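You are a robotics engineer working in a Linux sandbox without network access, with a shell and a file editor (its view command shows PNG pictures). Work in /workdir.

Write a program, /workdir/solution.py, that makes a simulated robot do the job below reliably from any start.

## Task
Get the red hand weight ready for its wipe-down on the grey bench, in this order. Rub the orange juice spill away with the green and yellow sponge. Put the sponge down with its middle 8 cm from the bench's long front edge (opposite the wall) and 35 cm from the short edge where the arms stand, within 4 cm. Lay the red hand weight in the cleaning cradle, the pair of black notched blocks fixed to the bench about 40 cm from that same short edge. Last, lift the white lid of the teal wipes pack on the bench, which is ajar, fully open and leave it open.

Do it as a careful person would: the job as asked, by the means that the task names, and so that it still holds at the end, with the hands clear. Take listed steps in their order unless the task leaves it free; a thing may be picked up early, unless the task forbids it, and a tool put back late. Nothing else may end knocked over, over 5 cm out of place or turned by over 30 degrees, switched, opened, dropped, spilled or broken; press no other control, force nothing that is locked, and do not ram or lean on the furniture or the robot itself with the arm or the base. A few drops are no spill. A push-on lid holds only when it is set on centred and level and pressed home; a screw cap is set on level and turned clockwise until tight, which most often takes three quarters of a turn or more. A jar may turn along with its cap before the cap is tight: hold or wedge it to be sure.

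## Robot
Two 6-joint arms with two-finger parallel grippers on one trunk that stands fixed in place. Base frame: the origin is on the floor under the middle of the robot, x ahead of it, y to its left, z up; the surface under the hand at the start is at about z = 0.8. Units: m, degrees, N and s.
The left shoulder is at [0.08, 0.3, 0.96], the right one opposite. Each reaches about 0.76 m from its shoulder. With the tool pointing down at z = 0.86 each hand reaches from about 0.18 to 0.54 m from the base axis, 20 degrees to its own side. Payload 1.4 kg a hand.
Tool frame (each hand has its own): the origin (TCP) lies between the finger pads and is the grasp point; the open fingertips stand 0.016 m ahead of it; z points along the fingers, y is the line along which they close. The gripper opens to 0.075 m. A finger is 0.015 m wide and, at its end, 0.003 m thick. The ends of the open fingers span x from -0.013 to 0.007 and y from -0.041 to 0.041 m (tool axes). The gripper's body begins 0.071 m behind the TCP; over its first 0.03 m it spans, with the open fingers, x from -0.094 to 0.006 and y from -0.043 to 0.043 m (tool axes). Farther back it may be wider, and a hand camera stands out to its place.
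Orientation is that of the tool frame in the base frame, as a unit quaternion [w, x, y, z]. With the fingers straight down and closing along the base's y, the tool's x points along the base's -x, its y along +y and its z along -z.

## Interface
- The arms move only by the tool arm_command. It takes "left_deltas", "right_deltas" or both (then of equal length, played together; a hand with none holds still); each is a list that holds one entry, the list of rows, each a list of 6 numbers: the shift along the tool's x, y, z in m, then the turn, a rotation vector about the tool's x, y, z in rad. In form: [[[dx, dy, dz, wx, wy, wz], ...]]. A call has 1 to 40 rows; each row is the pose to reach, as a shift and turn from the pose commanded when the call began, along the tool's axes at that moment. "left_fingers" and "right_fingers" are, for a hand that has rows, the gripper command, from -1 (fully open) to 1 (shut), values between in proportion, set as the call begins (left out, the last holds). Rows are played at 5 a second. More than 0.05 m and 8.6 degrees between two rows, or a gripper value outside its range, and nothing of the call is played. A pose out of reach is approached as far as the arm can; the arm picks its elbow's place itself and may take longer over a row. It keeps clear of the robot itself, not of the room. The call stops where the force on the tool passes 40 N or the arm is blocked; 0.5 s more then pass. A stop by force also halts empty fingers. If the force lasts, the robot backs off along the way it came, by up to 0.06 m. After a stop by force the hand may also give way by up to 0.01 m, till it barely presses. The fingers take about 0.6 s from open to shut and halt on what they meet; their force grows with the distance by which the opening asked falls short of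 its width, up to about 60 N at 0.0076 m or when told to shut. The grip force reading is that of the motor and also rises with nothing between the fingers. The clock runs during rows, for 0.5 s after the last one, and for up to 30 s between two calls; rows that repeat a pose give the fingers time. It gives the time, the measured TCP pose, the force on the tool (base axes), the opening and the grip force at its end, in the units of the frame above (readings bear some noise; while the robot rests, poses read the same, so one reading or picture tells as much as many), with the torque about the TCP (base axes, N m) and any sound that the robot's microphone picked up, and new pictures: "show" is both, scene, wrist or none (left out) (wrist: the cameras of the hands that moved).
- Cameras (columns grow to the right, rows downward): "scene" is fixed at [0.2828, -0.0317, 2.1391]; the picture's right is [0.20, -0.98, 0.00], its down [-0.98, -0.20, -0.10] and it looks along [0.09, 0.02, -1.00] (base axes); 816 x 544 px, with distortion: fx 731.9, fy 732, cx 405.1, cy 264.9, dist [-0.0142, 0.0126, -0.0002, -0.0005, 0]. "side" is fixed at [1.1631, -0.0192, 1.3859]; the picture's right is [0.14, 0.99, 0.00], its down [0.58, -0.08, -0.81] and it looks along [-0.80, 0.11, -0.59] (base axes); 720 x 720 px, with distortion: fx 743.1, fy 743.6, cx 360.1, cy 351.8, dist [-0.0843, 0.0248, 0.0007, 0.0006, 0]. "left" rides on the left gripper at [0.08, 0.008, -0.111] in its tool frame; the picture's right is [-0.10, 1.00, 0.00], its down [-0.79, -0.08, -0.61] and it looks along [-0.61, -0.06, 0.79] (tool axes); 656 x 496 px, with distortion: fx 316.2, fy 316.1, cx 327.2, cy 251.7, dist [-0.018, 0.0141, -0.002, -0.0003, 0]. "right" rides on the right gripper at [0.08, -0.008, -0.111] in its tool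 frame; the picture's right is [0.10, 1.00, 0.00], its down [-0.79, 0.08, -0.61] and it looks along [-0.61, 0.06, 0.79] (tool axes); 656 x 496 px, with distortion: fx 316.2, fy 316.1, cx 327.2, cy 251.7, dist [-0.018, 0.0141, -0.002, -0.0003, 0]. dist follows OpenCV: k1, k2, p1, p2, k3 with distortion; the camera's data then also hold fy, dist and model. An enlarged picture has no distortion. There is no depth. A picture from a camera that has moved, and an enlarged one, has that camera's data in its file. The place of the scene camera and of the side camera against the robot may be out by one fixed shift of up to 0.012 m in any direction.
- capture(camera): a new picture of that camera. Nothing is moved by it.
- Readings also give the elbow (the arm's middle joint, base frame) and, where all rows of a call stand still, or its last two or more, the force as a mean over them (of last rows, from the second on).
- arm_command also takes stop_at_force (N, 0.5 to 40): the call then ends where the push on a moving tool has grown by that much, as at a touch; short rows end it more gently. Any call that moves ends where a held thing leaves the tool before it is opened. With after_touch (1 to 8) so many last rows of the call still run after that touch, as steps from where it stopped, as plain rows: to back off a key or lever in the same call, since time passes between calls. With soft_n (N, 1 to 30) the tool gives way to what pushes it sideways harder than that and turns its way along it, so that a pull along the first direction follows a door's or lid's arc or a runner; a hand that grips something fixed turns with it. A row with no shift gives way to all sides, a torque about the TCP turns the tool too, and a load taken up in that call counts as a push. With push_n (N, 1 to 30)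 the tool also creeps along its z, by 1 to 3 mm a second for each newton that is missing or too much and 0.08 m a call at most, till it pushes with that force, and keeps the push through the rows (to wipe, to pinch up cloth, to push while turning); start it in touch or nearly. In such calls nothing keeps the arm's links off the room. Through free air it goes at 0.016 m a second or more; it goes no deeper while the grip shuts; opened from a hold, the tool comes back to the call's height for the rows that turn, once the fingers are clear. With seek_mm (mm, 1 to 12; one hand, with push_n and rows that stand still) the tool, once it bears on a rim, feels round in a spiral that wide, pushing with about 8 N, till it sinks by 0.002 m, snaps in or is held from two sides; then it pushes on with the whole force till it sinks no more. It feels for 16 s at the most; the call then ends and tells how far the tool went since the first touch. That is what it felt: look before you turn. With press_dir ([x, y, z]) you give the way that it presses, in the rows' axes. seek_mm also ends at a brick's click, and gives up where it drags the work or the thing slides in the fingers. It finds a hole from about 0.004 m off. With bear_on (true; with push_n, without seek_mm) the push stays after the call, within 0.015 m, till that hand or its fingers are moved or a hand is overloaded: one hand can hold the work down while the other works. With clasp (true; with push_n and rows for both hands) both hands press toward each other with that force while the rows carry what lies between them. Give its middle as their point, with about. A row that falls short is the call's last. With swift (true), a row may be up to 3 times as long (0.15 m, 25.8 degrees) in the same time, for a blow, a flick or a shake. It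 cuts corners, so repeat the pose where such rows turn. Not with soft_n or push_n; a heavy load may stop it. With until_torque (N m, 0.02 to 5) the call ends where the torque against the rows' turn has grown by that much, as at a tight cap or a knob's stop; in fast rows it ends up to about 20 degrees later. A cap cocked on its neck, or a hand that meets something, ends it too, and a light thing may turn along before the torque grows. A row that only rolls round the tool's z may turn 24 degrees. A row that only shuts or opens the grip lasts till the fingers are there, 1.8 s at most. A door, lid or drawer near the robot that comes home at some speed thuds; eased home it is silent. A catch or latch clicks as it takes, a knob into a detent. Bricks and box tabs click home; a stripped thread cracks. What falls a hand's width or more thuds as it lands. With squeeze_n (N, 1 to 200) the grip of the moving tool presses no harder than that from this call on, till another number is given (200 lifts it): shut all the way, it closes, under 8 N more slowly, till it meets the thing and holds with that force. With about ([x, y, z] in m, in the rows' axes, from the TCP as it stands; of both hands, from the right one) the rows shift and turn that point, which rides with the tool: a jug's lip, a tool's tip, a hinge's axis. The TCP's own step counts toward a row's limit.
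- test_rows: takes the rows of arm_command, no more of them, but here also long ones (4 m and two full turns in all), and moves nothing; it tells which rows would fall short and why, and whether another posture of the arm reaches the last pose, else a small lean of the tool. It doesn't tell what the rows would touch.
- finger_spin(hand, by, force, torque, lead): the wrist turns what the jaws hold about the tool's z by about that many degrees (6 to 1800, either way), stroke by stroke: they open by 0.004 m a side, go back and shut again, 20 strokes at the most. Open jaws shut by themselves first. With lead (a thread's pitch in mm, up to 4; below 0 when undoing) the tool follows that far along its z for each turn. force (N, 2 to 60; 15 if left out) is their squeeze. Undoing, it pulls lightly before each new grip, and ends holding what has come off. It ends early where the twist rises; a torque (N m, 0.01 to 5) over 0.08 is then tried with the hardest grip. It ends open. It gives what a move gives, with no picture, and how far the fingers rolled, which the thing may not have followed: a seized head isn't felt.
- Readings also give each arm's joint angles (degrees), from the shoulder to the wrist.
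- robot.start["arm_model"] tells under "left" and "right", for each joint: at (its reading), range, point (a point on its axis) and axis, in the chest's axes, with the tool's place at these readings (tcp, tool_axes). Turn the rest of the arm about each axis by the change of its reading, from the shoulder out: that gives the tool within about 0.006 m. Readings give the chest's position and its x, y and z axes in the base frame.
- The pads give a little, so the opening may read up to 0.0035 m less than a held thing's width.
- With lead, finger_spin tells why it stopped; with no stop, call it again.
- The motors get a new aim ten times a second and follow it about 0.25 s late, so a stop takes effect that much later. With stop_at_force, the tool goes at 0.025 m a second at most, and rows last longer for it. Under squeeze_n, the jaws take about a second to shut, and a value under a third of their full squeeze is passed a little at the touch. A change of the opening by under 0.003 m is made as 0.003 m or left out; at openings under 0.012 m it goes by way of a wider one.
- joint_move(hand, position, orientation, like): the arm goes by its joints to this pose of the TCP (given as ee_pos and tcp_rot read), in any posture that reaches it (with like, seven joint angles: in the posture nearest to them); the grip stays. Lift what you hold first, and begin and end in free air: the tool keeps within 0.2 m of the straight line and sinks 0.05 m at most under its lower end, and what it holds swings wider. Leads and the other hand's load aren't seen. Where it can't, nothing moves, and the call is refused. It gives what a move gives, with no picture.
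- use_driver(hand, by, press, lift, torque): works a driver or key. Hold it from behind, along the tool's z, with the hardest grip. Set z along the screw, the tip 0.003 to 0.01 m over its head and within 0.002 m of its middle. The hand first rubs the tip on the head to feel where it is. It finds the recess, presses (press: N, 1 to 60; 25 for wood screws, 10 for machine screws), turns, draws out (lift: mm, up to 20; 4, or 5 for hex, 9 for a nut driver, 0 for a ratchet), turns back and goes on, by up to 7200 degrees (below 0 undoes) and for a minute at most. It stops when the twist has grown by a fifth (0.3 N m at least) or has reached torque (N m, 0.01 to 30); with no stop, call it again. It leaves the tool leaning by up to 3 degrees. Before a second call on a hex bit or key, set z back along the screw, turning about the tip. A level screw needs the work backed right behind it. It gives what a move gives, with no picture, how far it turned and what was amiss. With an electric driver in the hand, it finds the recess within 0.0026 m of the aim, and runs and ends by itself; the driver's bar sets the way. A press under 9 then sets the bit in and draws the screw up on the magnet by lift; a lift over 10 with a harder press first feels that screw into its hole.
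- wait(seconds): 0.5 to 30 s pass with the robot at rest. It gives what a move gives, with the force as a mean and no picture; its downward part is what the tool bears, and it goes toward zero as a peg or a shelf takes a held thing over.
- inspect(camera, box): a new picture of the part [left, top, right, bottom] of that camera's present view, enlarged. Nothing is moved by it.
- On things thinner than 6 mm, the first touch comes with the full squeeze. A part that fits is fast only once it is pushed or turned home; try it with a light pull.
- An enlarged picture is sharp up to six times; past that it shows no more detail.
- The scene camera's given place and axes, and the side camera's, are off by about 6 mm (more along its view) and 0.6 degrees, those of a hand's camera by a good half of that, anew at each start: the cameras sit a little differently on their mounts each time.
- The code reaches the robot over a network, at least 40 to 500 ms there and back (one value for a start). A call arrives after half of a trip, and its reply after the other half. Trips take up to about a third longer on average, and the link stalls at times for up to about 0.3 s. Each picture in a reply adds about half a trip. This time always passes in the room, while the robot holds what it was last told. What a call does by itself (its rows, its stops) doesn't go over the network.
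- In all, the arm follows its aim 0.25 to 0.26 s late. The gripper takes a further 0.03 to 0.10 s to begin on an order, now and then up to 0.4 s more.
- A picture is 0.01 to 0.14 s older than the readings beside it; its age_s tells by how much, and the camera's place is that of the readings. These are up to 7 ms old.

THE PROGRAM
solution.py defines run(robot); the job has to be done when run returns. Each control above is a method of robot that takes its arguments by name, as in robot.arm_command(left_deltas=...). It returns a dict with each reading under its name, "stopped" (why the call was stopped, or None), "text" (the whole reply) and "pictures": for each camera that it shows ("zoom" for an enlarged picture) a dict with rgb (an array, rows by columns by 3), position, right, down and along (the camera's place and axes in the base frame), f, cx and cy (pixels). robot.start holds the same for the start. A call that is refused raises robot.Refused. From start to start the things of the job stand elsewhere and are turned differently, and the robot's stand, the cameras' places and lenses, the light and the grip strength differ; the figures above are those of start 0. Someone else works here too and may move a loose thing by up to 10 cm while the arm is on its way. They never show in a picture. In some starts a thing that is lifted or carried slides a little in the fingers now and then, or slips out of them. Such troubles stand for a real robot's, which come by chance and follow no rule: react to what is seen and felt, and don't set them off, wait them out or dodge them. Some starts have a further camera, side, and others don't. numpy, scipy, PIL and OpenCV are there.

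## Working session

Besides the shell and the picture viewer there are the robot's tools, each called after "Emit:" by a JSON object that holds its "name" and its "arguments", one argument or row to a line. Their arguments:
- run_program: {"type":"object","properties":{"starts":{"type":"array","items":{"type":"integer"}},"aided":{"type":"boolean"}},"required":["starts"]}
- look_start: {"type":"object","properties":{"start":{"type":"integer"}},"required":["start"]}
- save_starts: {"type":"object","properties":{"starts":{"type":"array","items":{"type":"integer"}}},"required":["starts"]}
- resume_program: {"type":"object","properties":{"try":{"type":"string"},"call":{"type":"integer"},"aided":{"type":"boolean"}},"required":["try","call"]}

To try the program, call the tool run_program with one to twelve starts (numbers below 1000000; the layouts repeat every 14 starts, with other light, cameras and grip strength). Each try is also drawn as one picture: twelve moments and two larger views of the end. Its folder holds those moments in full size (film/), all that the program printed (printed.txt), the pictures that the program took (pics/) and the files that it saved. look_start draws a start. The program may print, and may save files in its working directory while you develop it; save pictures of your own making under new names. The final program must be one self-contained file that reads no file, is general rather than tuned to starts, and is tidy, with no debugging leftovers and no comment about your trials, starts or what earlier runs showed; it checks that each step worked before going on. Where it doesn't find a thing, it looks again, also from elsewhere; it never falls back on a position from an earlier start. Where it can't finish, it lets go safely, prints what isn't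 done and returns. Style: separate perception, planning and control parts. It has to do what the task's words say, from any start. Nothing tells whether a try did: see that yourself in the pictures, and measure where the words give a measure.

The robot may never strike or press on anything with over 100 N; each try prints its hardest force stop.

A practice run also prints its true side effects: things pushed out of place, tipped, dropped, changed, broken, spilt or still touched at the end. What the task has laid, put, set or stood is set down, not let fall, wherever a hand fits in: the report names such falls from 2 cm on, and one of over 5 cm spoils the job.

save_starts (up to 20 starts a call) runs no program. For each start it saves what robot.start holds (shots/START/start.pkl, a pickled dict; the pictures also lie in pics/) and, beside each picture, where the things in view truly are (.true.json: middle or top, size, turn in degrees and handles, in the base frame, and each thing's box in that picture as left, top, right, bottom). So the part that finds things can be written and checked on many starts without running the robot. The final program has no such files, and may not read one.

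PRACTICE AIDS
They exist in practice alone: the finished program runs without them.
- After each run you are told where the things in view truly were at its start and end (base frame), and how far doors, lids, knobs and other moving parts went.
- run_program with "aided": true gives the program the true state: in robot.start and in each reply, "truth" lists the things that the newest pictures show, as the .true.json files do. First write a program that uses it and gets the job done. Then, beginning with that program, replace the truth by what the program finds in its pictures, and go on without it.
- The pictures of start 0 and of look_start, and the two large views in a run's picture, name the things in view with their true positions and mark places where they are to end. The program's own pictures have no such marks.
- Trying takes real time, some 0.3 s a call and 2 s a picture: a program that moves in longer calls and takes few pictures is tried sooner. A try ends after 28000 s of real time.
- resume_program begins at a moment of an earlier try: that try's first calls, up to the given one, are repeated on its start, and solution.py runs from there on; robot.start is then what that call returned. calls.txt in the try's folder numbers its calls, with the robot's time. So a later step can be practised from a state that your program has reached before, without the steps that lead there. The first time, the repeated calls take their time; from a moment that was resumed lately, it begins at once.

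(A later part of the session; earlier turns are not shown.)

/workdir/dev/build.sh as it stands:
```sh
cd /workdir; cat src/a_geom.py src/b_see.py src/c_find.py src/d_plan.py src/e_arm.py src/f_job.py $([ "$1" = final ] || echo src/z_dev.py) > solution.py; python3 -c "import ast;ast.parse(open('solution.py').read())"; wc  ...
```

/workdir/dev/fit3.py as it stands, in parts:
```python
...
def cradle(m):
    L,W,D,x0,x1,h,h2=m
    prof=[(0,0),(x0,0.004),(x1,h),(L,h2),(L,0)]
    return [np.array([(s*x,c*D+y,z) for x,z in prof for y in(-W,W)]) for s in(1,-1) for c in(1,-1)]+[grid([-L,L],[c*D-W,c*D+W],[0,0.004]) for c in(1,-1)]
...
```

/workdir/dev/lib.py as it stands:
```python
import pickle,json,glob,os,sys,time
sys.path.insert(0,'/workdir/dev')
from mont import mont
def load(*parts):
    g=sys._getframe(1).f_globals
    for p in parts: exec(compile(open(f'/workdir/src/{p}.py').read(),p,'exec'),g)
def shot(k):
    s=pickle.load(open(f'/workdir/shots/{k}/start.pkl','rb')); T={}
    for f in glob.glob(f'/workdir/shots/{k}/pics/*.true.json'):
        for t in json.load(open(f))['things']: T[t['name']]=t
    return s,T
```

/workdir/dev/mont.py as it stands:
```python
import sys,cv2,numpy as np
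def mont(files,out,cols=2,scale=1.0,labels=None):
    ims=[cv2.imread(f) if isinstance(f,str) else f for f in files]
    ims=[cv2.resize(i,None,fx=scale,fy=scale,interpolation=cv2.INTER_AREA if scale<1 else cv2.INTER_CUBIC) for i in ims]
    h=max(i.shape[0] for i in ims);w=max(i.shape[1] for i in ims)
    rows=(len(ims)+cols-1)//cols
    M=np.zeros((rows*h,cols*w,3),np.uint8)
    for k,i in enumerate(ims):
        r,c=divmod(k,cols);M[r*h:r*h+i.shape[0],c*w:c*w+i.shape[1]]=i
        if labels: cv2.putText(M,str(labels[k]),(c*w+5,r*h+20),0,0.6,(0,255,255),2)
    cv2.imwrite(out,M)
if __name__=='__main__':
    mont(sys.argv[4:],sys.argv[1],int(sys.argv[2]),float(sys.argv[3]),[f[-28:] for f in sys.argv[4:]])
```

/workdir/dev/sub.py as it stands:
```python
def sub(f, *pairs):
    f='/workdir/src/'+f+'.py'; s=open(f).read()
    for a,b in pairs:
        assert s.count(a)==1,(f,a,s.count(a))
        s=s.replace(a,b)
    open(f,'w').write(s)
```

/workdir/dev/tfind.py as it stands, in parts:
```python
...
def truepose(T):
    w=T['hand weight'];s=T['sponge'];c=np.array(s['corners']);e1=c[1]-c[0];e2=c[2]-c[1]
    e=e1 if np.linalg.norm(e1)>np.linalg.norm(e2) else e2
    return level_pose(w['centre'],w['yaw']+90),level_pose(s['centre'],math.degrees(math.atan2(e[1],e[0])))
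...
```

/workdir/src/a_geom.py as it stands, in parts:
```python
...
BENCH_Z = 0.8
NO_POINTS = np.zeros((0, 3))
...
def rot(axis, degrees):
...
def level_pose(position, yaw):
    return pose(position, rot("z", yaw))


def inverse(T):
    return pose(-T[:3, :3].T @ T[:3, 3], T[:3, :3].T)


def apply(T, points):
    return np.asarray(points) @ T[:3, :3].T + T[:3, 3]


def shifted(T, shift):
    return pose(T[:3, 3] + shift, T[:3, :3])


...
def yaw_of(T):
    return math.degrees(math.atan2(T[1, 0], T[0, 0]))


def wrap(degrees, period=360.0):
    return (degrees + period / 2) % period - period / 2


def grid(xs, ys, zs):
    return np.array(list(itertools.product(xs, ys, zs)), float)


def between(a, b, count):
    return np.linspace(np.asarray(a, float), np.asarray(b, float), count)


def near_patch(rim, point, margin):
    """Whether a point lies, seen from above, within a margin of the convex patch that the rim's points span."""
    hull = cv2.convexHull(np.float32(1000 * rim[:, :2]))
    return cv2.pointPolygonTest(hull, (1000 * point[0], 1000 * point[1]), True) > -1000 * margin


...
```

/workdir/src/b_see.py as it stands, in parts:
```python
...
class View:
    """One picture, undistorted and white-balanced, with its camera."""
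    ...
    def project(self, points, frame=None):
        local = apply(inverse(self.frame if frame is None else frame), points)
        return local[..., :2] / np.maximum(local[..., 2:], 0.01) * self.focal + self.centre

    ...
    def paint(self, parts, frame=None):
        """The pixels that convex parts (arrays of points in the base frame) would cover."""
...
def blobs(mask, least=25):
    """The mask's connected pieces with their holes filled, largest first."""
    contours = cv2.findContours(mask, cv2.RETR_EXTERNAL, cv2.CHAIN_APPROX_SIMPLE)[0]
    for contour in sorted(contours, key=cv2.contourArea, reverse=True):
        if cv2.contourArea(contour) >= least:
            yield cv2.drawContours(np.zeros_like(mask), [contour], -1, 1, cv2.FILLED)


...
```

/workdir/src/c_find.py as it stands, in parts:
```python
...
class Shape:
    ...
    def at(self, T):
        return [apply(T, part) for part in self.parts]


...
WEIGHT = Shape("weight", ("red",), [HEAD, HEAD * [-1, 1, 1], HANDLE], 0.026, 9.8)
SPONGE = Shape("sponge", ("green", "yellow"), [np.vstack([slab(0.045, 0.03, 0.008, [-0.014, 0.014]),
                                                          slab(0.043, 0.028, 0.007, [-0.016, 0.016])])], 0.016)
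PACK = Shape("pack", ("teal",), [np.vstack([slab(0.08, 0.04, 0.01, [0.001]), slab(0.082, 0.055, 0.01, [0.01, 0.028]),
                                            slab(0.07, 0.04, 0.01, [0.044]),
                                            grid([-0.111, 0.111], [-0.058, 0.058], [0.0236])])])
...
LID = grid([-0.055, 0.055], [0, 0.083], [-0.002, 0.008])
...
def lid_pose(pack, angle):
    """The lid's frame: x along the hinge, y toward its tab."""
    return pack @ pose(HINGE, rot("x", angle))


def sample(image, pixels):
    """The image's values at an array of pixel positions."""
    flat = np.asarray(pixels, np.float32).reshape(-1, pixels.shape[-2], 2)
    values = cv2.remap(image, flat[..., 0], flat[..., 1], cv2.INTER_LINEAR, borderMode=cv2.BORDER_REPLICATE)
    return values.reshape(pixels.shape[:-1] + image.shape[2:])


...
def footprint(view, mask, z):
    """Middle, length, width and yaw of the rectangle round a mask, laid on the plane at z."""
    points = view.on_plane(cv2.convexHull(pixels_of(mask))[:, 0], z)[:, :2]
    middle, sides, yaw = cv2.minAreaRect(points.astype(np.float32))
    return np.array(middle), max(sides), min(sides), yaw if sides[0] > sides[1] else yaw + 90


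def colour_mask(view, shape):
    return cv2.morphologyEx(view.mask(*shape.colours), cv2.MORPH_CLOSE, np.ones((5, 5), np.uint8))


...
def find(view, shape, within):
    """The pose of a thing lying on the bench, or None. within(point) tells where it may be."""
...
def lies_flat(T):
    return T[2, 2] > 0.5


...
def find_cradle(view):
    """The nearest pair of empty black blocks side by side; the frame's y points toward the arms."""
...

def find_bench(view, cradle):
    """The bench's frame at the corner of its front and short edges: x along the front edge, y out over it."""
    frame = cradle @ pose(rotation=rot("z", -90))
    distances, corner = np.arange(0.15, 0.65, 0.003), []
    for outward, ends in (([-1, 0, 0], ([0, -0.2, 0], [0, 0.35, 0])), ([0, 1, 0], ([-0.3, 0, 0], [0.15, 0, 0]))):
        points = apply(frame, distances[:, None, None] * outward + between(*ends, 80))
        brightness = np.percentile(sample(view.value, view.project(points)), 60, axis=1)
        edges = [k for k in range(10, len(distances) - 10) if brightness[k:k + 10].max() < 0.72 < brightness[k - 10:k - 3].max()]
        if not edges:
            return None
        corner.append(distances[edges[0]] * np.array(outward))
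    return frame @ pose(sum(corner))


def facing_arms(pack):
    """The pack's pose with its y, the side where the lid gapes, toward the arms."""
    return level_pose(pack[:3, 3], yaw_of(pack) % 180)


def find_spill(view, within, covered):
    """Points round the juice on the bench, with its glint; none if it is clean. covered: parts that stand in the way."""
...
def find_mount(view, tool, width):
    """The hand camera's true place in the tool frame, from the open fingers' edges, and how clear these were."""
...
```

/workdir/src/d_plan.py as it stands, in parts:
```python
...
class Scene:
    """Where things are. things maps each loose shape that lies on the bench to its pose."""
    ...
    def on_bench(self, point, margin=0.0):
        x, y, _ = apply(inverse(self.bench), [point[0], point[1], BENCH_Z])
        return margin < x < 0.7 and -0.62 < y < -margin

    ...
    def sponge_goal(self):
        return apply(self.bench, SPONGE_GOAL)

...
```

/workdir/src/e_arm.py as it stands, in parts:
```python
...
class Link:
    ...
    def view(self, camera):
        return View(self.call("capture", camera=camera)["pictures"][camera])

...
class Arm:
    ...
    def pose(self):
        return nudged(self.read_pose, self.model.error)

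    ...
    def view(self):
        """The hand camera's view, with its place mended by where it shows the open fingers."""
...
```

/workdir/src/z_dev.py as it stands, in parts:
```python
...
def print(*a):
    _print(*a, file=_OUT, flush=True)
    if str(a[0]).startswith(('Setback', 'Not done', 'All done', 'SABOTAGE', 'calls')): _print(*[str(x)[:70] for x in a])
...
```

Emit:
{"name": "save_starts", "arguments": {
  "starts": [1000,1001,1002,1003,1004,1005,1006,1007,1008,1009,1010,1011,1012,1013,1014,1015,1016,1017,1018,1019]
}}

```text
shots/1000: start.pkl, pics/000_scene.true.json, pics/000_right.true.json, pics/000_left.true.json, pics/000_side.true.json
shots/1001: start.pkl, pics/000_scene.true.json, pics/000_right.true.json, pics/000_left.true.json, pics/000_side.true.json
shots/1002: start.pkl, pics/000_scene.true.json, pics/000_right.true.json, pics/000_left.true.json, pics/000_side.true.json
shots/1003: start.pkl, pics/000_scene.true.json, pics/000_right.true.json, pics/000_left.true.json, pics/000_side.true.json
shots/1004: start.pkl, pics/000_scene.true.json, pics/000_right.true.json, pics/000_left.true.json, pics/000_side.true.json
shots/1005: start.pkl, pics/000_scene.true.json, pics/000_right.true.json, pics/000_left.true.json, pics/000_side.true.json
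shots/1006: start.pkl, pics/000_scene.true.json, pics/000_right.true.json, pics/000_left.true.json, pics/000_side.true.json
shots/1007: start.pkl, pics/000_scene.true.json, pics/000_right.true.json, pics/000_left.true.json, pics/000_side.true.json
shots/1008: start.pkl, pics/000_scene.true.json, pics/000_right.true.json, pics/000_left.true.json, pics/000_side.true.json
shots/1009: start.pkl, pics/000_scene.true.json, pics/000_right.true.json, pics/000_left.true.json, pics/000_side.true.json
shots/1010: start.pkl, pics/000_scene.true.json, pics/000_right.true.json, pics/000_left.true.json, pics/000_side.true.json
shots/1011: start.pkl, pics/000_scene.true.json, pics/000_right.true.json, pics/000_left.true.json, pics/000_side.true.json
shots/1012: start.pkl, pics/000_scene.true.json, pics/000_right.true.json, pics/000_left.true.json, pics/000_side.true.json
shots/1013: start.pkl, pics/000_scene.true.json, pics/000_right.true.json, pics/000_left.true.json, pics/000_side.true.json
shots/1014: start.pkl, pics/000_scene.true.json, pics/000_right.true.json, pics/000_left.true.json, pics/000_side.true.json
shots/1015: start.pkl, pics/000_scene.true.json, pics/000_right.true.json, pics/000_left.true.json, pics/000_side.true.json
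shots/1016: start.pkl, pics/000_scene.true.json, pics/000_right.true.json, pics/000_left.true.json, pics/000_side.true.json
shots/1017: start.pkl, pics/000_scene.true.json, pics/000_right.true.json, pics/000_left.true.json, pics/000_side.true.json
shots/1018: start.pkl, pics/000_scene.true.json, pics/000_right.true.json, pics/000_left.true.json, pics/000_side.true.json
shots/1019: start.pkl, pics/000_scene.true.json, pics/000_right.true.json, pics/000_left.true.json, pics/000_side.true.json
```

Emit:
{"name": "save_starts", "arguments": {
  "starts": [1020,1021,1022,1023,1024,1025,1026,1027,1028,1029,1030,1031,1032,1033,1034,1035,1036,1037,1038,1039]
}}

```text
shots/1020: start.pkl, pics/000_scene.true.json, pics/000_right.true.json, pics/000_left.true.json, pics/000_side.true.json
shots/1021: start.pkl, pics/000_scene.true.json, pics/000_right.true.json, pics/000_left.true.json, pics/000_side.true.json
shots/1022: start.pkl, pics/000_scene.true.json, pics/000_right.true.json, pics/000_left.true.json, pics/000_side.true.json
shots/1023: start.pkl, pics/000_scene.true.json, pics/000_right.true.json, pics/000_left.true.json, pics/000_side.true.json
shots/1024: start.pkl, pics/000_scene.true.json, pics/000_right.true.json, pics/000_left.true.json, pics/000_side.true.json
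shots/1025: start.pkl, pics/000_scene.true.json, pics/000_right.true.json, pics/000_left.true.json, pics/000_side.true.json
shots/1026: start.pkl, pics/000_scene.true.json, pics/000_right.true.json, pics/000_left.true.json, pics/000_side.true.json
shots/1027: start.pkl, pics/000_scene.true.json, pics/000_right.true.json, pics/000_left.true.json, pics/000_side.true.json
shots/1028: start.pkl, pics/000_scene.true.json, pics/000_right.true.json, pics/000_left.true.json, pics/000_side.true.json
shots/1029: start.pkl, pics/000_scene.true.json, pics/000_right.true.json, pics/000_left.true.json, pics/000_side.true.json
shots/1030: start.pkl, pics/000_scene.true.json, pics/000_right.true.json, pics/000_left.true.json, pics/000_side.true.json
shots/1031: start.pkl, pics/000_scene.true.json, pics/000_right.true.json, pics/000_left.true.json, pics/000_side.true.json
shots/1032: start.pkl, pics/000_scene.true.json, pics/000_right.true.json, pics/000_left.true.json, pics/000_side.true.json
shots/1033: start.pkl, pics/000_scene.true.json, pics/000_right.true.json, pics/000_left.true.json, pics/000_side.true.json
shots/1034: start.pkl, pics/000_scene.true.json, pics/000_right.true.json, pics/000_left.true.json, pics/000_side.true.json
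shots/1035: start.pkl, pics/000_scene.true.json, pics/000_right.true.json, pics/000_left.true.json, pics/000_side.true.json
shots/1036: start.pkl, pics/000_scene.true.json, pics/000_right.true.json, pics/000_left.true.json, pics/000_side.true.json
shots/1037: start.pkl, pics/000_scene.true.json, pics/000_right.true.json, pics/000_left.true.json, pics/000_side.true.json
shots/1038: start.pkl, pics/000_scene.true.json, pics/000_right.true.json, pics/000_left.true.json, pics/000_side.true.json
shots/1039: start.pkl, pics/000_scene.true.json, pics/000_right.true.json, pics/000_left.true.json, pics/000_side.true.json
```

Emit:
{"name": "save_starts", "arguments": {
  "starts": [1040,1041,1042,1043,1044,1045,1046,1047,1048,1049,1050,1051,1052,1053,1054,1055,1056,1057,1058,1059]
}}

```text
shots/1040: start.pkl, pics/000_scene.true.json, pics/000_right.true.json, pics/000_left.true.json, pics/000_side.true.json
shots/1041: start.pkl, pics/000_scene.true.json, pics/000_right.true.json, pics/000_left.true.json, pics/000_side.true.json
shots/1042: start.pkl, pics/000_scene.true.json, pics/000_right.true.json, pics/000_left.true.json, pics/000_side.true.json
shots/1043: start.pkl, pics/000_scene.true.json, pics/000_right.true.json, pics/000_left.true.json, pics/000_side.true.json
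shots/1044: start.pkl, pics/000_scene.true.json, pics/000_right.true.json, pics/000_left.true.json, pics/000_side.true.json
shots/1045: start.pkl, pics/000_scene.true.json, pics/000_right.true.json, pics/000_left.true.json, pics/000_side.true.json
shots/1046: start.pkl, pics/000_scene.true.json, pics/000_right.true.json, pics/000_left.true.json, pics/000_side.true.json
shots/1047: start.pkl, pics/000_scene.true.json, pics/000_right.true.json, pics/000_left.true.json, pics/000_side.true.json
shots/1048: start.pkl, pics/000_scene.true.json, pics/000_right.true.json, pics/000_left.true.json, pics/000_side.true.json
shots/1049: start.pkl, pics/000_scene.true.json, pics/000_right.true.json, pics/000_left.true.json, pics/000_side.true.json
shots/1050: start.pkl, pics/000_scene.true.json, pics/000_right.true.json, pics/000_left.true.json, pics/000_side.true.json
shots/1051: start.pkl, pics/000_scene.true.json, pics/000_right.true.json, pics/000_left.true.json, pics/000_side.true.json
shots/1052: start.pkl, pics/000_scene.true.json, pics/000_right.true.json, pics/000_left.true.json, pics/000_side.true.json
shots/1053: start.pkl, pics/000_scene.true.json, pics/000_right.true.json, pics/000_left.true.json, pics/000_side.true.json
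shots/1054: start.pkl, pics/000_scene.true.json, pics/000_right.true.json, pics/000_left.true.json, pics/000_side.true.json
shots/1055: start.pkl, pics/000_scene.true.json, pics/000_right.true.json, pics/000_left.true.json, pics/000_side.true.json
shots/1056: start.pkl, pics/000_scene.true.json, pics/000_right.true.json, pics/000_left.true.json, pics/000_side.true.json
shots/1057: start.pkl, pics/000_scene.true.json, pics/000_right.true.json, pics/000_left.true.json, pics/000_side.true.json
shots/1058: start.pkl, pics/000_scene.true.json, pics/000_right.true.json, pics/000_left.true.json, pics/000_side.true.json
shots/1059: start.pkl, pics/000_scene.true.json, pics/000_right.true.json, pics/000_left.true.json, pics/000_side.true.json
```

Emit:
{"name": "save_starts", "arguments": {
  "starts": [1060,1061,1062,1063,1064,1065,1066,1067,1068,1069,1070,1071,1072,1073,1074,1075,1076,1077,1078,1079]
}}

```text
shots/1060: start.pkl, pics/000_scene.true.json, pics/000_right.true.json, pics/000_left.true.json, pics/000_side.true.json
shots/1061: start.pkl, pics/000_scene.true.json, pics/000_right.true.json, pics/000_left.true.json, pics/000_side.true.json
shots/1062: start.pkl, pics/000_scene.true.json, pics/000_right.true.json, pics/000_left.true.json, pics/000_side.true.json
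shots/1063: start.pkl, pics/000_scene.true.json, pics/000_right.true.json, pics/000_left.true.json, pics/000_side.true.json
shots/1064: start.pkl, pics/000_scene.true.json, pics/000_right.true.json, pics/000_left.true.json, pics/000_side.true.json
shots/1065: start.pkl, pics/000_scene.true.json, pics/000_right.true.json, pics/000_left.true.json, pics/000_side.true.json
shots/1066: start.pkl, pics/000_scene.true.json, pics/000_right.true.json, pics/000_left.true.json, pics/000_side.true.json
shots/1067: start.pkl, pics/000_scene.true.json, pics/000_right.true.json, pics/000_left.true.json, pics/000_side.true.json
shots/1068: start.pkl, pics/000_scene.true.json, pics/000_right.true.json, pics/000_left.true.json, pics/000_side.true.json
shots/1069: start.pkl, pics/000_scene.true.json, pics/000_right.true.json, pics/000_left.true.json, pics/000_side.true.json
shots/1070: start.pkl, pics/000_scene.true.json, pics/000_right.true.json, pics/000_left.true.json, pics/000_side.true.json
shots/1071: start.pkl, pics/000_scene.true.json, pics/000_right.true.json, pics/000_left.true.json, pics/000_side.true.json
shots/1072: start.pkl, pics/000_scene.true.json, pics/000_right.true.json, pics/000_left.true.json, pics/000_side.true.json
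shots/1073: start.pkl, pics/000_scene.true.json, pics/000_right.true.json, pics/000_left.true.json, pics/000_side.true.json
shots/1074: start.pkl, pics/000_scene.true.json, pics/000_right.true.json, pics/000_left.true.json, pics/000_side.true.json
shots/1075: start.pkl, pics/000_scene.true.json, pics/000_right.true.json, pics/000_left.true.json, pics/000_side.true.json
shots/1076: start.pkl, pics/000_scene.true.json, pics/000_right.true.json, pics/000_left.true.json, pics/000_side.true.json
shots/1077: start.pkl, pics/000_scene.true.json, pics/000_right.true.json, pics/000_left.true.json, pics/000_side.true.json
shots/1078: start.pkl, pics/000_scene.true.json, pics/000_right.true.json, pics/000_left.true.json, pics/000_side.true.json
shots/1079: start.pkl, pics/000_scene.true.json, pics/000_right.true.json, pics/000_left.true.json, pics/000_side.true.json
```

```bash
cd /workdir/dev; cat > tall.py <<'E'
from lib import *
load('a_geom','b_see','c_find','d_plan')
from tfind import truepose
def one(k):
    s,T=shot(k); out=[]; st={}
    try: W,S=truepose(T)
    except KeyError as e: return [f'{k} truth lacks {e}'],st
    c=np.array(T['right cleaning cradle']['top']); P=level_pose([*T['wipes pack']['centre'][:2],.8],90)
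    for cam in ('scene','side'):
        if cam not in s['pictures']: out.append(f'{k} no {cam}'); continue
        v=View(s['pictures'][cam]); C=find_cradle(v); tag=f'{k}({k%14}) {cam}'
        if C is None: out.append(tag+' no cradle'); continue
        off=C[:2,3]-c[:2]; B=find_bench(v,C)
        if B is None: out.append(tag+' no bench'); B=C@pose([.4,.4,0],rot('z',-90))
        e=apply(inverse(C),B[:3,3])[:2]-.4; st[cam+' corner']=abs(e).max()*1000
        if abs(e).max()>.012: out.append(tag+f' corner {e.round(3)}')
        sc=Scene(B,C,{},NO_POINTS); cov=[]
        for sh,G in((SPONGE,S),(WEIGHT,W),(PACK,P)):
            X=find(v,sh,lambda p:sc.on_bench(p,-.02))
            if X is None: out.append(tag+f' {sh.name} none'); cov+=sh.at(G); continue
            d=np.linalg.norm(X[:2,3]-G[:2,3]-off)*1000; a=abs(wrap(yaw_of(X)-yaw_of(G)-(yaw_of(C)-90),180)); st[f'{cam} {sh.name} d']=d; st[f'{cam} {sh.name} a']=a; cov+=sh.at(X)
            if d>9 or a>5 or not lies_flat(X): out.append(tag+f' {sh.name} off {d:.0f} {a:.0f} flat {lies_flat(X)}')
        X=shifted(P,[*off,0]); cov.append(np.vstack([apply(lid_pose(X,a),LID) for a in (0,30)]))
        sp=find_spill(v,sc.in_work_area,cov)
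        if not len(sp): out.append(tag+' no spill'); continue
        m=(sp.min(0)+sp.max(0))[:2]/2-C[:2,3]-[-.08,.2]; z=np.ptp(sp,axis=0)[:2]; st[cam+' spill d']=np.linalg.norm(m)*1000; st[cam+' spill z']=z.max()*1000
        if np.linalg.norm(m)>.012 or z.min()<.04 or z.max()>.1: out.append(tag+f' spill {m.round(3)} {z.round(3)}')
    for side in('left','right'):
        v=View(s['pictures'][side]); tl=pose(s[side+'_ee_pos'],Rotation.from_quat(np.roll(s[side+'_tcp_rot'],-1)).as_matrix())
        m,cc=find_mount(v,tl,s[side+'_width']); st[side+' mount']=np.linalg.norm((m-inverse(tl)@v.frame)[:3,3])*1000; st[side+' contrast']=cc
    return out,st
if __name__=='__main__':
    from multiprocessing import Pool
    with Pool(2) as p: rs=p.map(one,sorted(map(int,os.listdir('../shots'))))
    for o,_ in rs:
        if o: print('; '.join(o))
    for n in sorted({n for _,st in rs for n in st}): a=[st[n] for _,st in rs if n in st]; print(n,len(a),np.percentile(a,[0,50,90,100]).round(2))
E
time OMP_NUM_THREADS=1 python3 tall.py
```

```text
0(0) side corner [-0.001  0.032]
3(3) side corner [0.014 0.002]
4(4) side corner [0.008 0.026]
7(7) side corner [ 0.032 -0.001]
9(9) scene sponge off 10 0 flat True
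10(10) scene weight none; 10(10) side corner [ 0.014 -0.004]
11(11) side corner [ 0.014 -0.001]
12(12) scene sponge off 11 1 flat True
15(1) side no cradle
17(3) side corner [0.032 0.002]
19(5) side sponge off 10 1 flat True; 19(5) side weight off 11 0 flat True
1002(8) scene corner [0.02  0.005]; 1002(8) side no cradle
1003(9) side corner [0.035 0.002]
1004(10) side no cradle
1006(12) side sponge off 11 0 flat True
1008(0) side corner [0.002 0.101]
1009(1) side corner [0.017 0.002]
1010(2) scene sponge none
1016(8) scene corner [0.089 0.002]
1018(10) scene weight none; 1018(10) side corner [ 0.026 -0.001]
1019(11) scene weight none
1020(12) scene sponge none
1023(1) side no cradle
1025(3) side corner [0.02  0.002]
1026(4) scene corner [ 0.014 -0.001]
1032(10) side corner [0.026 0.005]
1033(11) side weight off 10 0 flat True; 1033(11) side pack off 9 0 flat True
1036(0) side corner [ 0.038 -0.001]
1037(1) side no cradle
1039(3) side corner [0.014 0.005]
1043(7) side corner [0.032 0.002]
1044(8) side corner [0.026 0.002]
1045(9) side corner [-0.001  0.023]
1047(11) scene weight none; 1047(11) side corner [0.032 0.002]
1048(12) scene sponge none
1050(0) side corner [0.032 0.002]
1051(1) side corner [0.029 0.002]
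1055(5) side corner [0.017 0.011]; 1055(5) side sponge off 9 0 flat True; 1055(5) side weight off 10 1 flat True; 1055(5) side pack off 11 0 flat True
1058(8) scene corner [ 0.02  -0.001]; 1058(8) side sponge off 9 0 flat True; 1058(8) side weight off 11 0 flat True
1060(10) side corner [0.005 0.029]
1061(11) side corner [0.002 0.14 ]
1062(12) scene sponge none
1065(1) side no cradle
1066(2) scene corner [ 0.017 -0.001]
1070(6) scene sponge off 11 0 flat True; 1070(6) side corner [ 0.035 -0.001]; 1070(6) side sponge none
1072(8) side weight off 11 0 flat True
1073(9) scene corner [0.029 0.002]
1074(10) scene weight none; 1074(10) side corner [0.005 0.095]; 1074(10) side weight off 9 0 flat True
1075(11) scene weight none; 1075(11) side corner [ 0.032 -0.001]
1077(13) side corner [0.023 0.002]
1078(0) side corner [0.02  0.005]
1079(1) side corner [ 0.026 -0.001]
left contrast 100 [0.44 0.5  0.52 0.54]
left mount 100 [ 1.55  4.96  9.46 14.82]
right contrast 100 [0.36 0.48 0.54 0.55]
right mount 100 [ 0.81  4.97  9.53 13.22]
scene corner 100 [ 1.  5.  8. 89.]
scene pack a 100 [0.   0.24 0.56 0.79]
scene pack d 100 [0.23 2.09 4.31 6.7 ]
scene spill d 100 [0.59 4.46 6.32 8.45]
scene spill z 100 [86.19 88.44 89.43 91.31]
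scene sponge a 96 [0.   0.27 0.86 2.66]
scene sponge d 96 [ 0.47  3.79  6.72 10.96]
scene weight a 94 [0.   0.24 0.56 1.95]
scene weight d 94 [0.65 3.01 6.56 8.27]
side corner 94 [  1.   5.  32. 140.]
side pack a 94 [0.   0.18 0.52 0.88]
side pack d 94 [ 0.56  4.23  6.87 11.1 ]
side spill d 94 [1.49 4.84 6.54 8.19]
side spill z 94 [86.07 87.94 88.73 89.72]
side sponge a 93 [0.   0.27 0.7  1.13]
side sponge d 93 [ 0.61  3.76  6.83 10.77]
side weight a 94 [0.01 0.32 0.64 0.85]
side weight d 94 [ 0.75  3.87  7.67 11.42]
real	1m14.912s
user	2m2.326s
sys	0m19.796s
```

```bash
cd /workdir/dev; cat > /tmp/v.py <<'E'
import sys; sys.path.insert(0,'/workdir/dev')
from lib import *
load('a_geom','b_see','c_find','d_plan')
ims=[]
for k,cam in [(1016,'scene'),(1073,'scene'),(1002,'scene'),(1066,'scene'),(1061,'side'),(1036,'side')]:
    s,T=shot(k); v=View(s['pictures'][cam]); C=find_cradle(v); B=find_bench(v,C)
    im=np.clip(v.rgb*140,0,255).astype(np.uint8).copy()
    pts=v.project(apply(B,[[.8,0,0],[0,0,0],[0,-.7,0]])); cv2.polylines(im,[np.int32(pts)],False,(255,0,255),1)
    ims.append(cv2.resize(im,(612,408)) if cam=='scene' else cv2.resize(im[100:580],(612,408)))
cv2.imwrite('/tmp/r.png',np.vstack([np.hstack(ims[:3]),np.hstack(ims[3:])])[...,::-1])
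E
python3 /tmp/v.py
```

```text
(no output)
```

View /tmp/r.png

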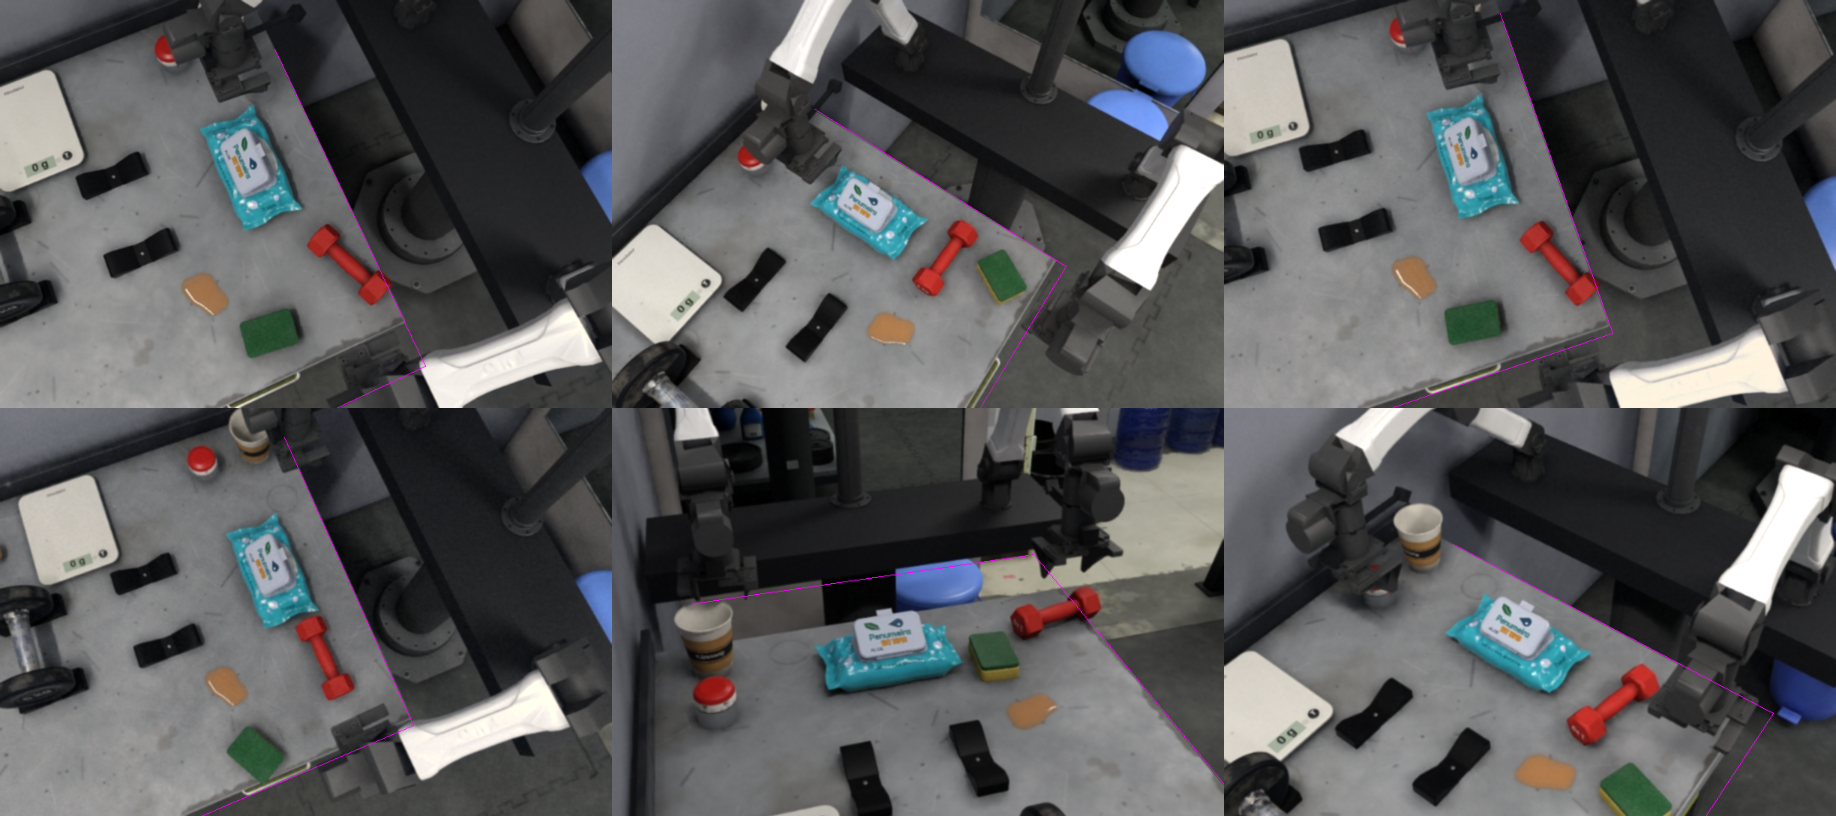

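```bash
cd /workdir/dev; cat > tedge.py <<'E'
from lib import *
load('a_geom','b_see','c_find','d_plan')
D=np.arange(0.15,0.65,0.002)
def one(k):
    s,T=shot(k); out={}
    for cam in ('scene','side'):
        v=View(s['pictures'][cam]); C=find_cradle(v)
        if C is None: continue
        frame=C@pose(rotation=rot('z',-90))
        for name,outward,ends in (('short',[-1,0,0],([0,-0.2,0],[0,0.35,0])),('front',[0,1,0],([-0.35,0,0],[0.1,0,0]))):
            px=v.project(apply(frame,D[:,None,None]*outward+between(*ends,80)))
            out[cam,name]=sample(v.rgb,px),sample(v.valid,px)*(px[...,0]>1)*(px[...,1]>1)*(px[...,0]<v.valid.shape[1]-2)*(px[...,1]<v.valid.shape[0]-2)
    return out
from multiprocessing import Pool
ks=sorted(map(int,os.listdir('../shots')),key=lambda k:(k%14,k))
with Pool(2) as p: rs=p.map(one,ks)
pickle.dump((ks,rs),open('/tmp/edge.pkl','wb'))
cols=[]
for key in [('scene','front'),('scene','short'),('side','front'),('side','short')]:
    rows=[]
    for r in rs:
        if key not in r: rows.append(np.zeros((6,len(D)-4))); continue
        b=np.log(r[key][0].max(axis=2)+.1); g=np.median(b[:-4]-b[4:],axis=1)
        rows.append(np.tile(g,(6,1)))
    cols.append(np.vstack(rows)); cols.append(np.ones((len(cols[-1]),4)))
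im=np.clip(128+np.hstack(cols)*600,0,255).astype(np.uint8)
cv2.imwrite('/tmp/r.png',cv2.resize(im,None,fx=1.6,fy=1,interpolation=0))
E
OMP_NUM_THREADS=1 python3 tedge.py
```

```text
(no output)
```

View /tmp/r.png

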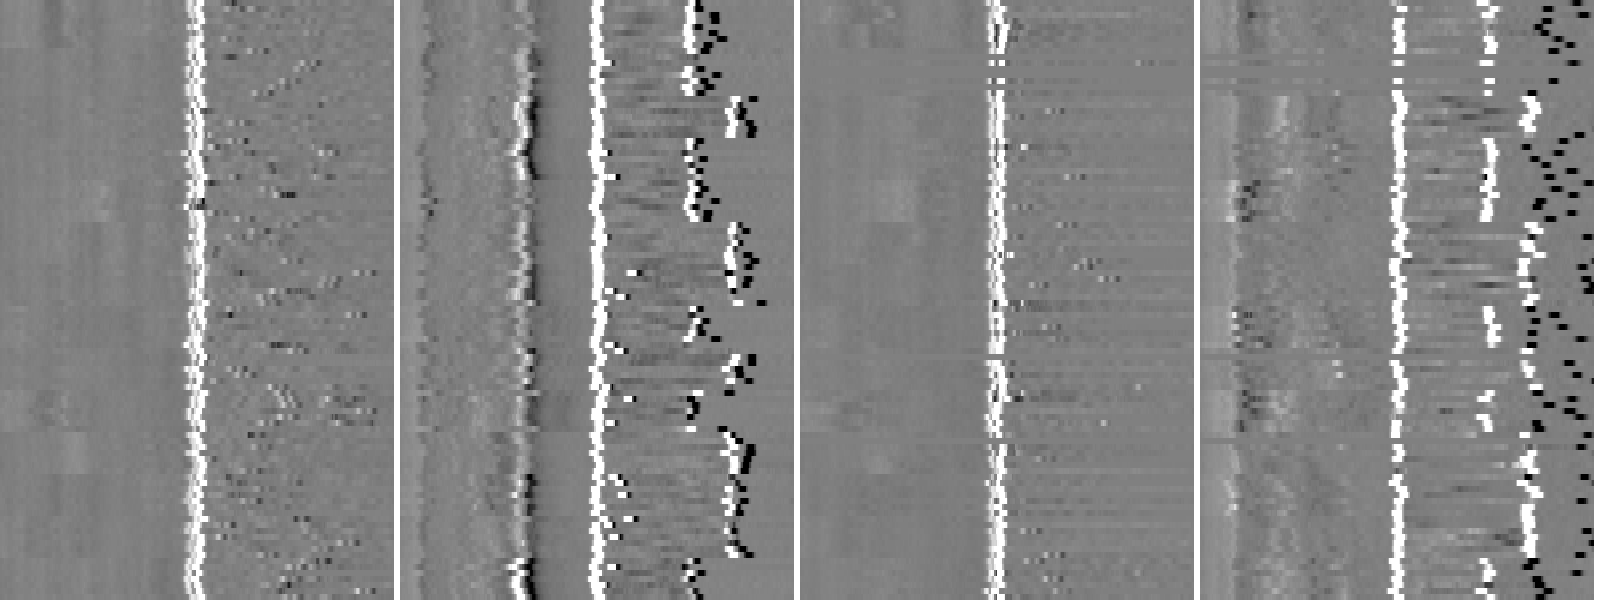

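```bash
cd /workdir/dev; python3 - <<'E'
s=open('/workdir/src/c_find.py').read()
a=s.index('def find_bench('); b=s.index('def facing_arms(')
s=s[:a]+'''def find_bench(view, cradle):
    """The bench's frame at the corner of its front and short edges: x along the front edge, y out over it.

    An edge is the first long straight step from grey to darker on the way out from the cradle."""
    frame = cradle @ pose(rotation=rot("z", -90))
    distances, corner = np.arange(0.25, 0.65, 0.002), []
    for outward, ends in (([-1, 0, 0], ([0, -0.2, 0], [0, 0.35, 0])), ([0, 1, 0], ([-0.35, 0, 0], [0.1, 0, 0]))):
        pixels = view.project(apply(frame, distances[:, None, None] * outward + between(*ends, 80)))
        brightness, grey = np.log(sample(view.value, pixels) + 0.1), sample(view.saturation, pixels) < 0.25
        steps = np.median((brightness[:-6] - brightness[6:]) * grey[:-6], axis=1)
        if steps.max() < 0.2:
            return None
        first = np.argmax(steps >= 0.2)
        corner.append(distances[first + 3 + steps[first:first + 10].argmax()] * np.array(outward))
    return frame @ pose(sum(corner))


'''+s[b:]
open('/workdir/src/c_find.py','w').write(s)
E
sed -i "s/st\[cam+' corner'\]=abs(e).max()\*1000/st[cam+' corner front']=e[0]*1000; st[cam+' corner short']=e[1]*1000/; s/if d>9 or/if d>12 or/" tall.py; OMP_NUM_THREADS=1 python3 tall.py | grep -v "^scene [ps]\|^side [psw]\|^left\|^right"
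cat > /tmp/v.py <<'E'
import sys; sys.path.insert(0,'/workdir/dev')
from lib import *
load('a_geom','b_see','c_find','d_plan')
ims=[]
for k,cam in [(1010,'scene'),(1020,'scene'),(1019,'scene'),(1018,'scene'),(1023,'side'),(1002,'side')]:
    s,T=shot(k); v=View(s['pictures'][cam])
    im=np.clip(v.rgb*140,0,255).astype(np.uint8).copy()
    ims.append(cv2.resize(im,(612,408)) if cam=='scene' else cv2.resize(im[200:680],(612,408)))
cv2.imwrite('/tmp/r.png',np.vstack([np.hstack(ims[:3]),np.hstack(ims[3:])])[...,::-1])
E
python3 /tmp/v.py
```

```text
0(0) side no bench
10(10) scene weight none
15(1) side no cradle
1002(8) side no cradle
1004(10) side no cradle
1008(0) side corner [-0.002  0.108]
1010(2) scene sponge none
1018(10) scene weight none
1019(11) scene weight none
1020(12) scene sponge none
1023(1) side no cradle
1031(9) side no bench
1037(1) side no cradle
1042(6) scene corner [-0.002  0.012]
1045(9) side no bench
1047(11) scene weight none
1048(12) scene sponge none
1053(3) side no bench
1055(5) side corner [0.012 0.01 ]
1059(9) scene corner [0.    0.012]
1060(10) side no bench
1062(12) scene sponge none
1065(1) side no cradle
1067(3) scene corner [0.01  0.016]
1070(6) side sponge none
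1071(7) scene corner [-0.014 -0.006]
1074(10) scene weight none; 1074(10) side corner [0.002 0.168]
1075(11) scene weight none
scene corner front 100 [-14.   1.   6.  10.]
scene corner short 100 [-8.  0.  4. 16.]
scene weight a 94 [0.   0.24 0.56 1.95]
scene weight d 94 [0.65 3.01 6.56 8.27]
side corner front 94 [-10.   1.   8.  12.]
side corner short 94 [ -6.   0.   6. 168.]
```

View /tmp/r.png

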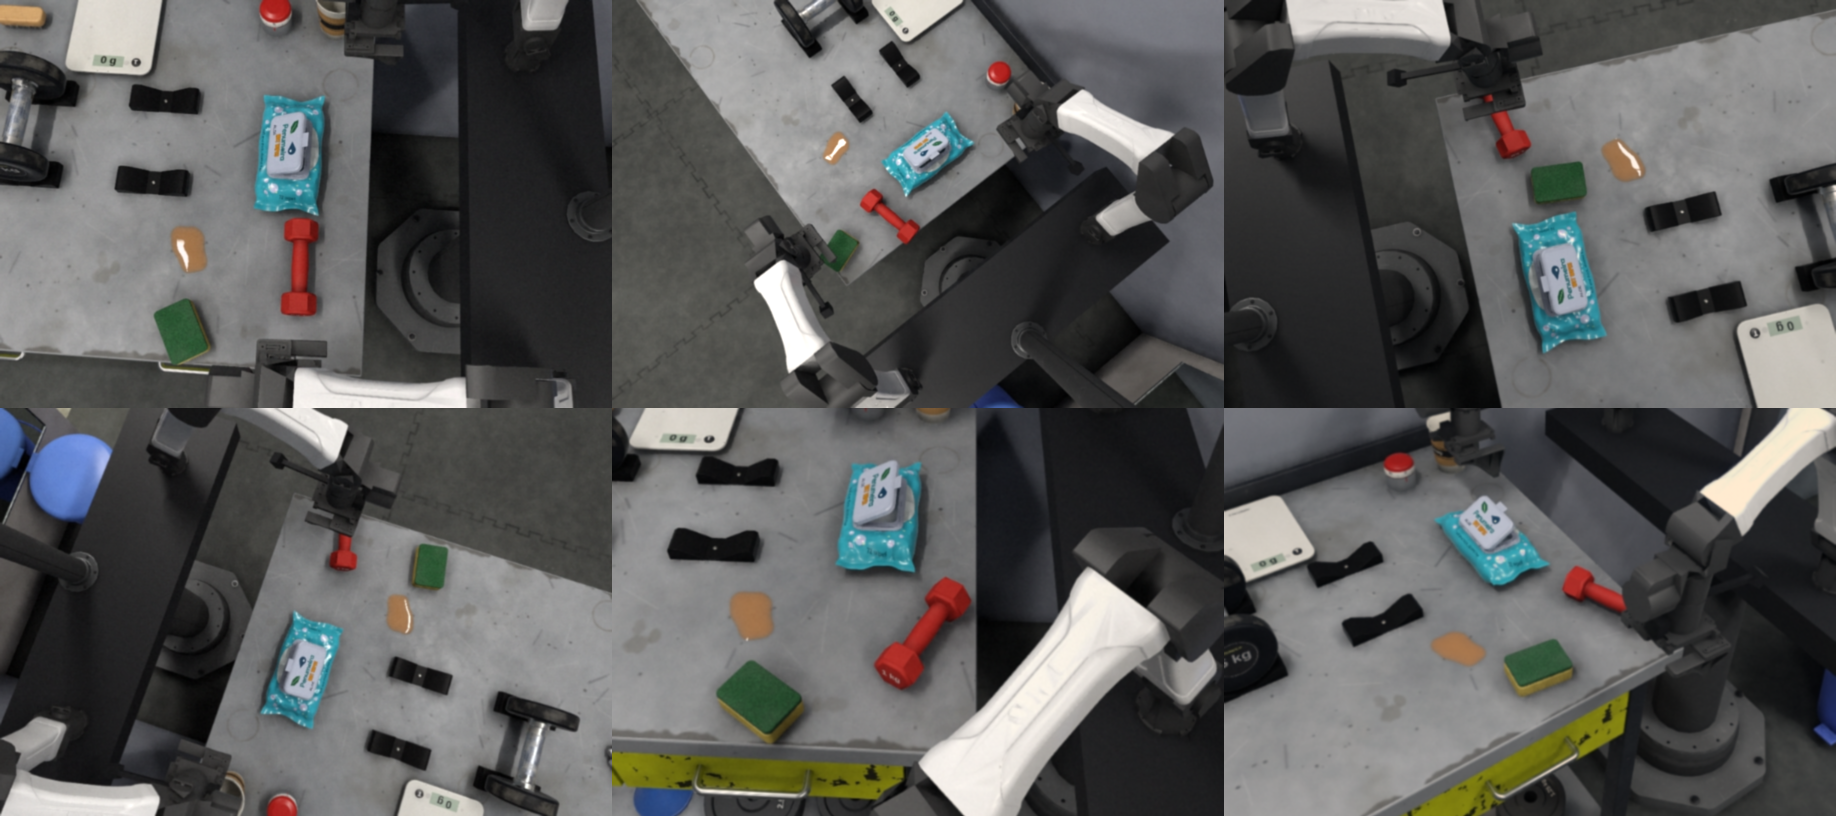

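```bash
cd /workdir/dev; python3 - <<'E'
from sub import sub
sub('c_find',
('''def find(view, shape, within):
    """The pose of a thing lying on the bench, or None. within(point) tells where it may be."""
    length, width = np.ptp(np.vstack(shape.parts), axis=0)[:2]
    pieces = [(mask, footprint(view, mask, BENCH_Z + 0.025)[0]) for mask in blobs(colour_mask(view, shape), 100)]
    pieces = [piece for piece in pieces if within(piece[1])][:4]
''','''def find(view, shape, space):
    """The pose of a thing lying on the bench, or None. space: points that span where it may be."""
    length, width = np.ptp(np.vstack(shape.parts), axis=0)[:2]
    inside = view.paint([space])
    pieces = [(mask, footprint(view, mask, BENCH_Z + 0.025)[0]) for mask in blobs(colour_mask(view, shape) & inside, 100)]
    pieces = [piece for piece in pieces if near_patch(space, piece[1], 0.01)][:4]
'''),
('''level_pose([*middle, BENCH_Z], yaw + turn) @ stance)''','''level_pose([*middle, BENCH_Z], yaw + turn) @ stance, 1 - inside)'''),
('''    distances, corner = np.arange(0.25, 0.65, 0.002), []
    for outward, ends in (([-1, 0, 0], ([0, -0.2, 0], [0, 0.35, 0])), ([0, 1, 0], ([-0.35, 0, 0], [0.1, 0, 0]))):
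''','''    short_edge = np.arange(0.33, 0.47, 0.002), [-1, 0, 0], ([0, -0.2, 0], [0, 0.35, 0])
    front_edge = np.arange(0.2, 0.65, 0.002), [0, 1, 0], ([-0.35, 0, 0], [0.1, 0, 0])
    corner = []
    for distances, outward, ends in (short_edge, front_edge):
'''))
sub('d_plan',
('''    def in_work_area(self, point):''','''    def space(self):
        """Points over the bench's top, as high as the things on it."""
        return apply(self.bench, grid(np.linspace(-0.008, 0.7, 8), np.linspace(-0.62, 0.008, 8), [0, 0.06]))

    def in_work_area(self, point):'''),
("self.sponge_goal()) < 0.028","self.sponge_goal()) < 0.024"))
sub('f_job',("find(view, shape, lambda point: self.scene.on_bench(point, -0.02))","find(view, shape, self.scene.space())"))
E
sed -i "s/X=find(v,sh,lambda p:sc.on_bench(p,-.02))/X=find(v,sh,sc.space())/" tall.py; OMP_NUM_THREADS=1 python3 tall.py | grep -v "no bench\|no cradle\|^left\|^right" | tr '\n' '|'; cd ..; sh dev/build.sh
```

```text
10(10) scene weight none|1018(10) scene weight none|1019(11) scene weight none|1020(12) scene sponge none|1042(6) scene corner [-0.002  0.012]|1047(11) scene weight none|1048(12) scene sponge none|1055(5) side corner [0.012 0.01 ]|1059(9) scene corner [0.    0.012]|1062(12) scene sponge none|1067(3) scene corner [0.01  0.016]|1070(6) side sponge none|1071(7) scene corner [-0.014 -0.006]|1075(11) scene weight none|scene corner front 100 [-14.   1.   6.  10.]|scene corner short 100 [-8.  0.  4. 16.]|scene pack a 100 [0.   0.24 0.56 0.79]|scene pack d 100 [0.23 2.09 4.31 6.7 ]|scene spill d 100 [0.59 4.46 6.32 8.45]|scene spill z 100 [86.19 88.44 89.43 91.31]|scene sponge a 97 [0.   0.27 0.86 2.66]|scene sponge d 97 [ 0.47  3.8   6.68 10.96]|scene weight a 94 [0.   0.24 0.56 1.95]|scene weight d 94 [0.65 3.01 6.56 8.27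]|side corner front 94 [-10.   0.   8.  12.]|side corner short 94 [-6.   0.   5.4 10. ]|side pack a 94 [0.   0.18 0.52 0.88]|side pack d 94 [ 0.56  4.23  6.87 11.1 ]|side spill d 94 [1.49 4.84 6.54 8.19]|side spill z 94 [86.07 87.94 88.73 89.72]|side sponge a 93 [0.   0.27 0.7  1.13]|side sponge d 93 [ 0.61  3.76  6.83 10.77]|side weight a 94 [0.01 0.32 0.64 0.85]|side weight d 94 [ 0.81  3.87  7.67 11.42]|1586 solution.py
```

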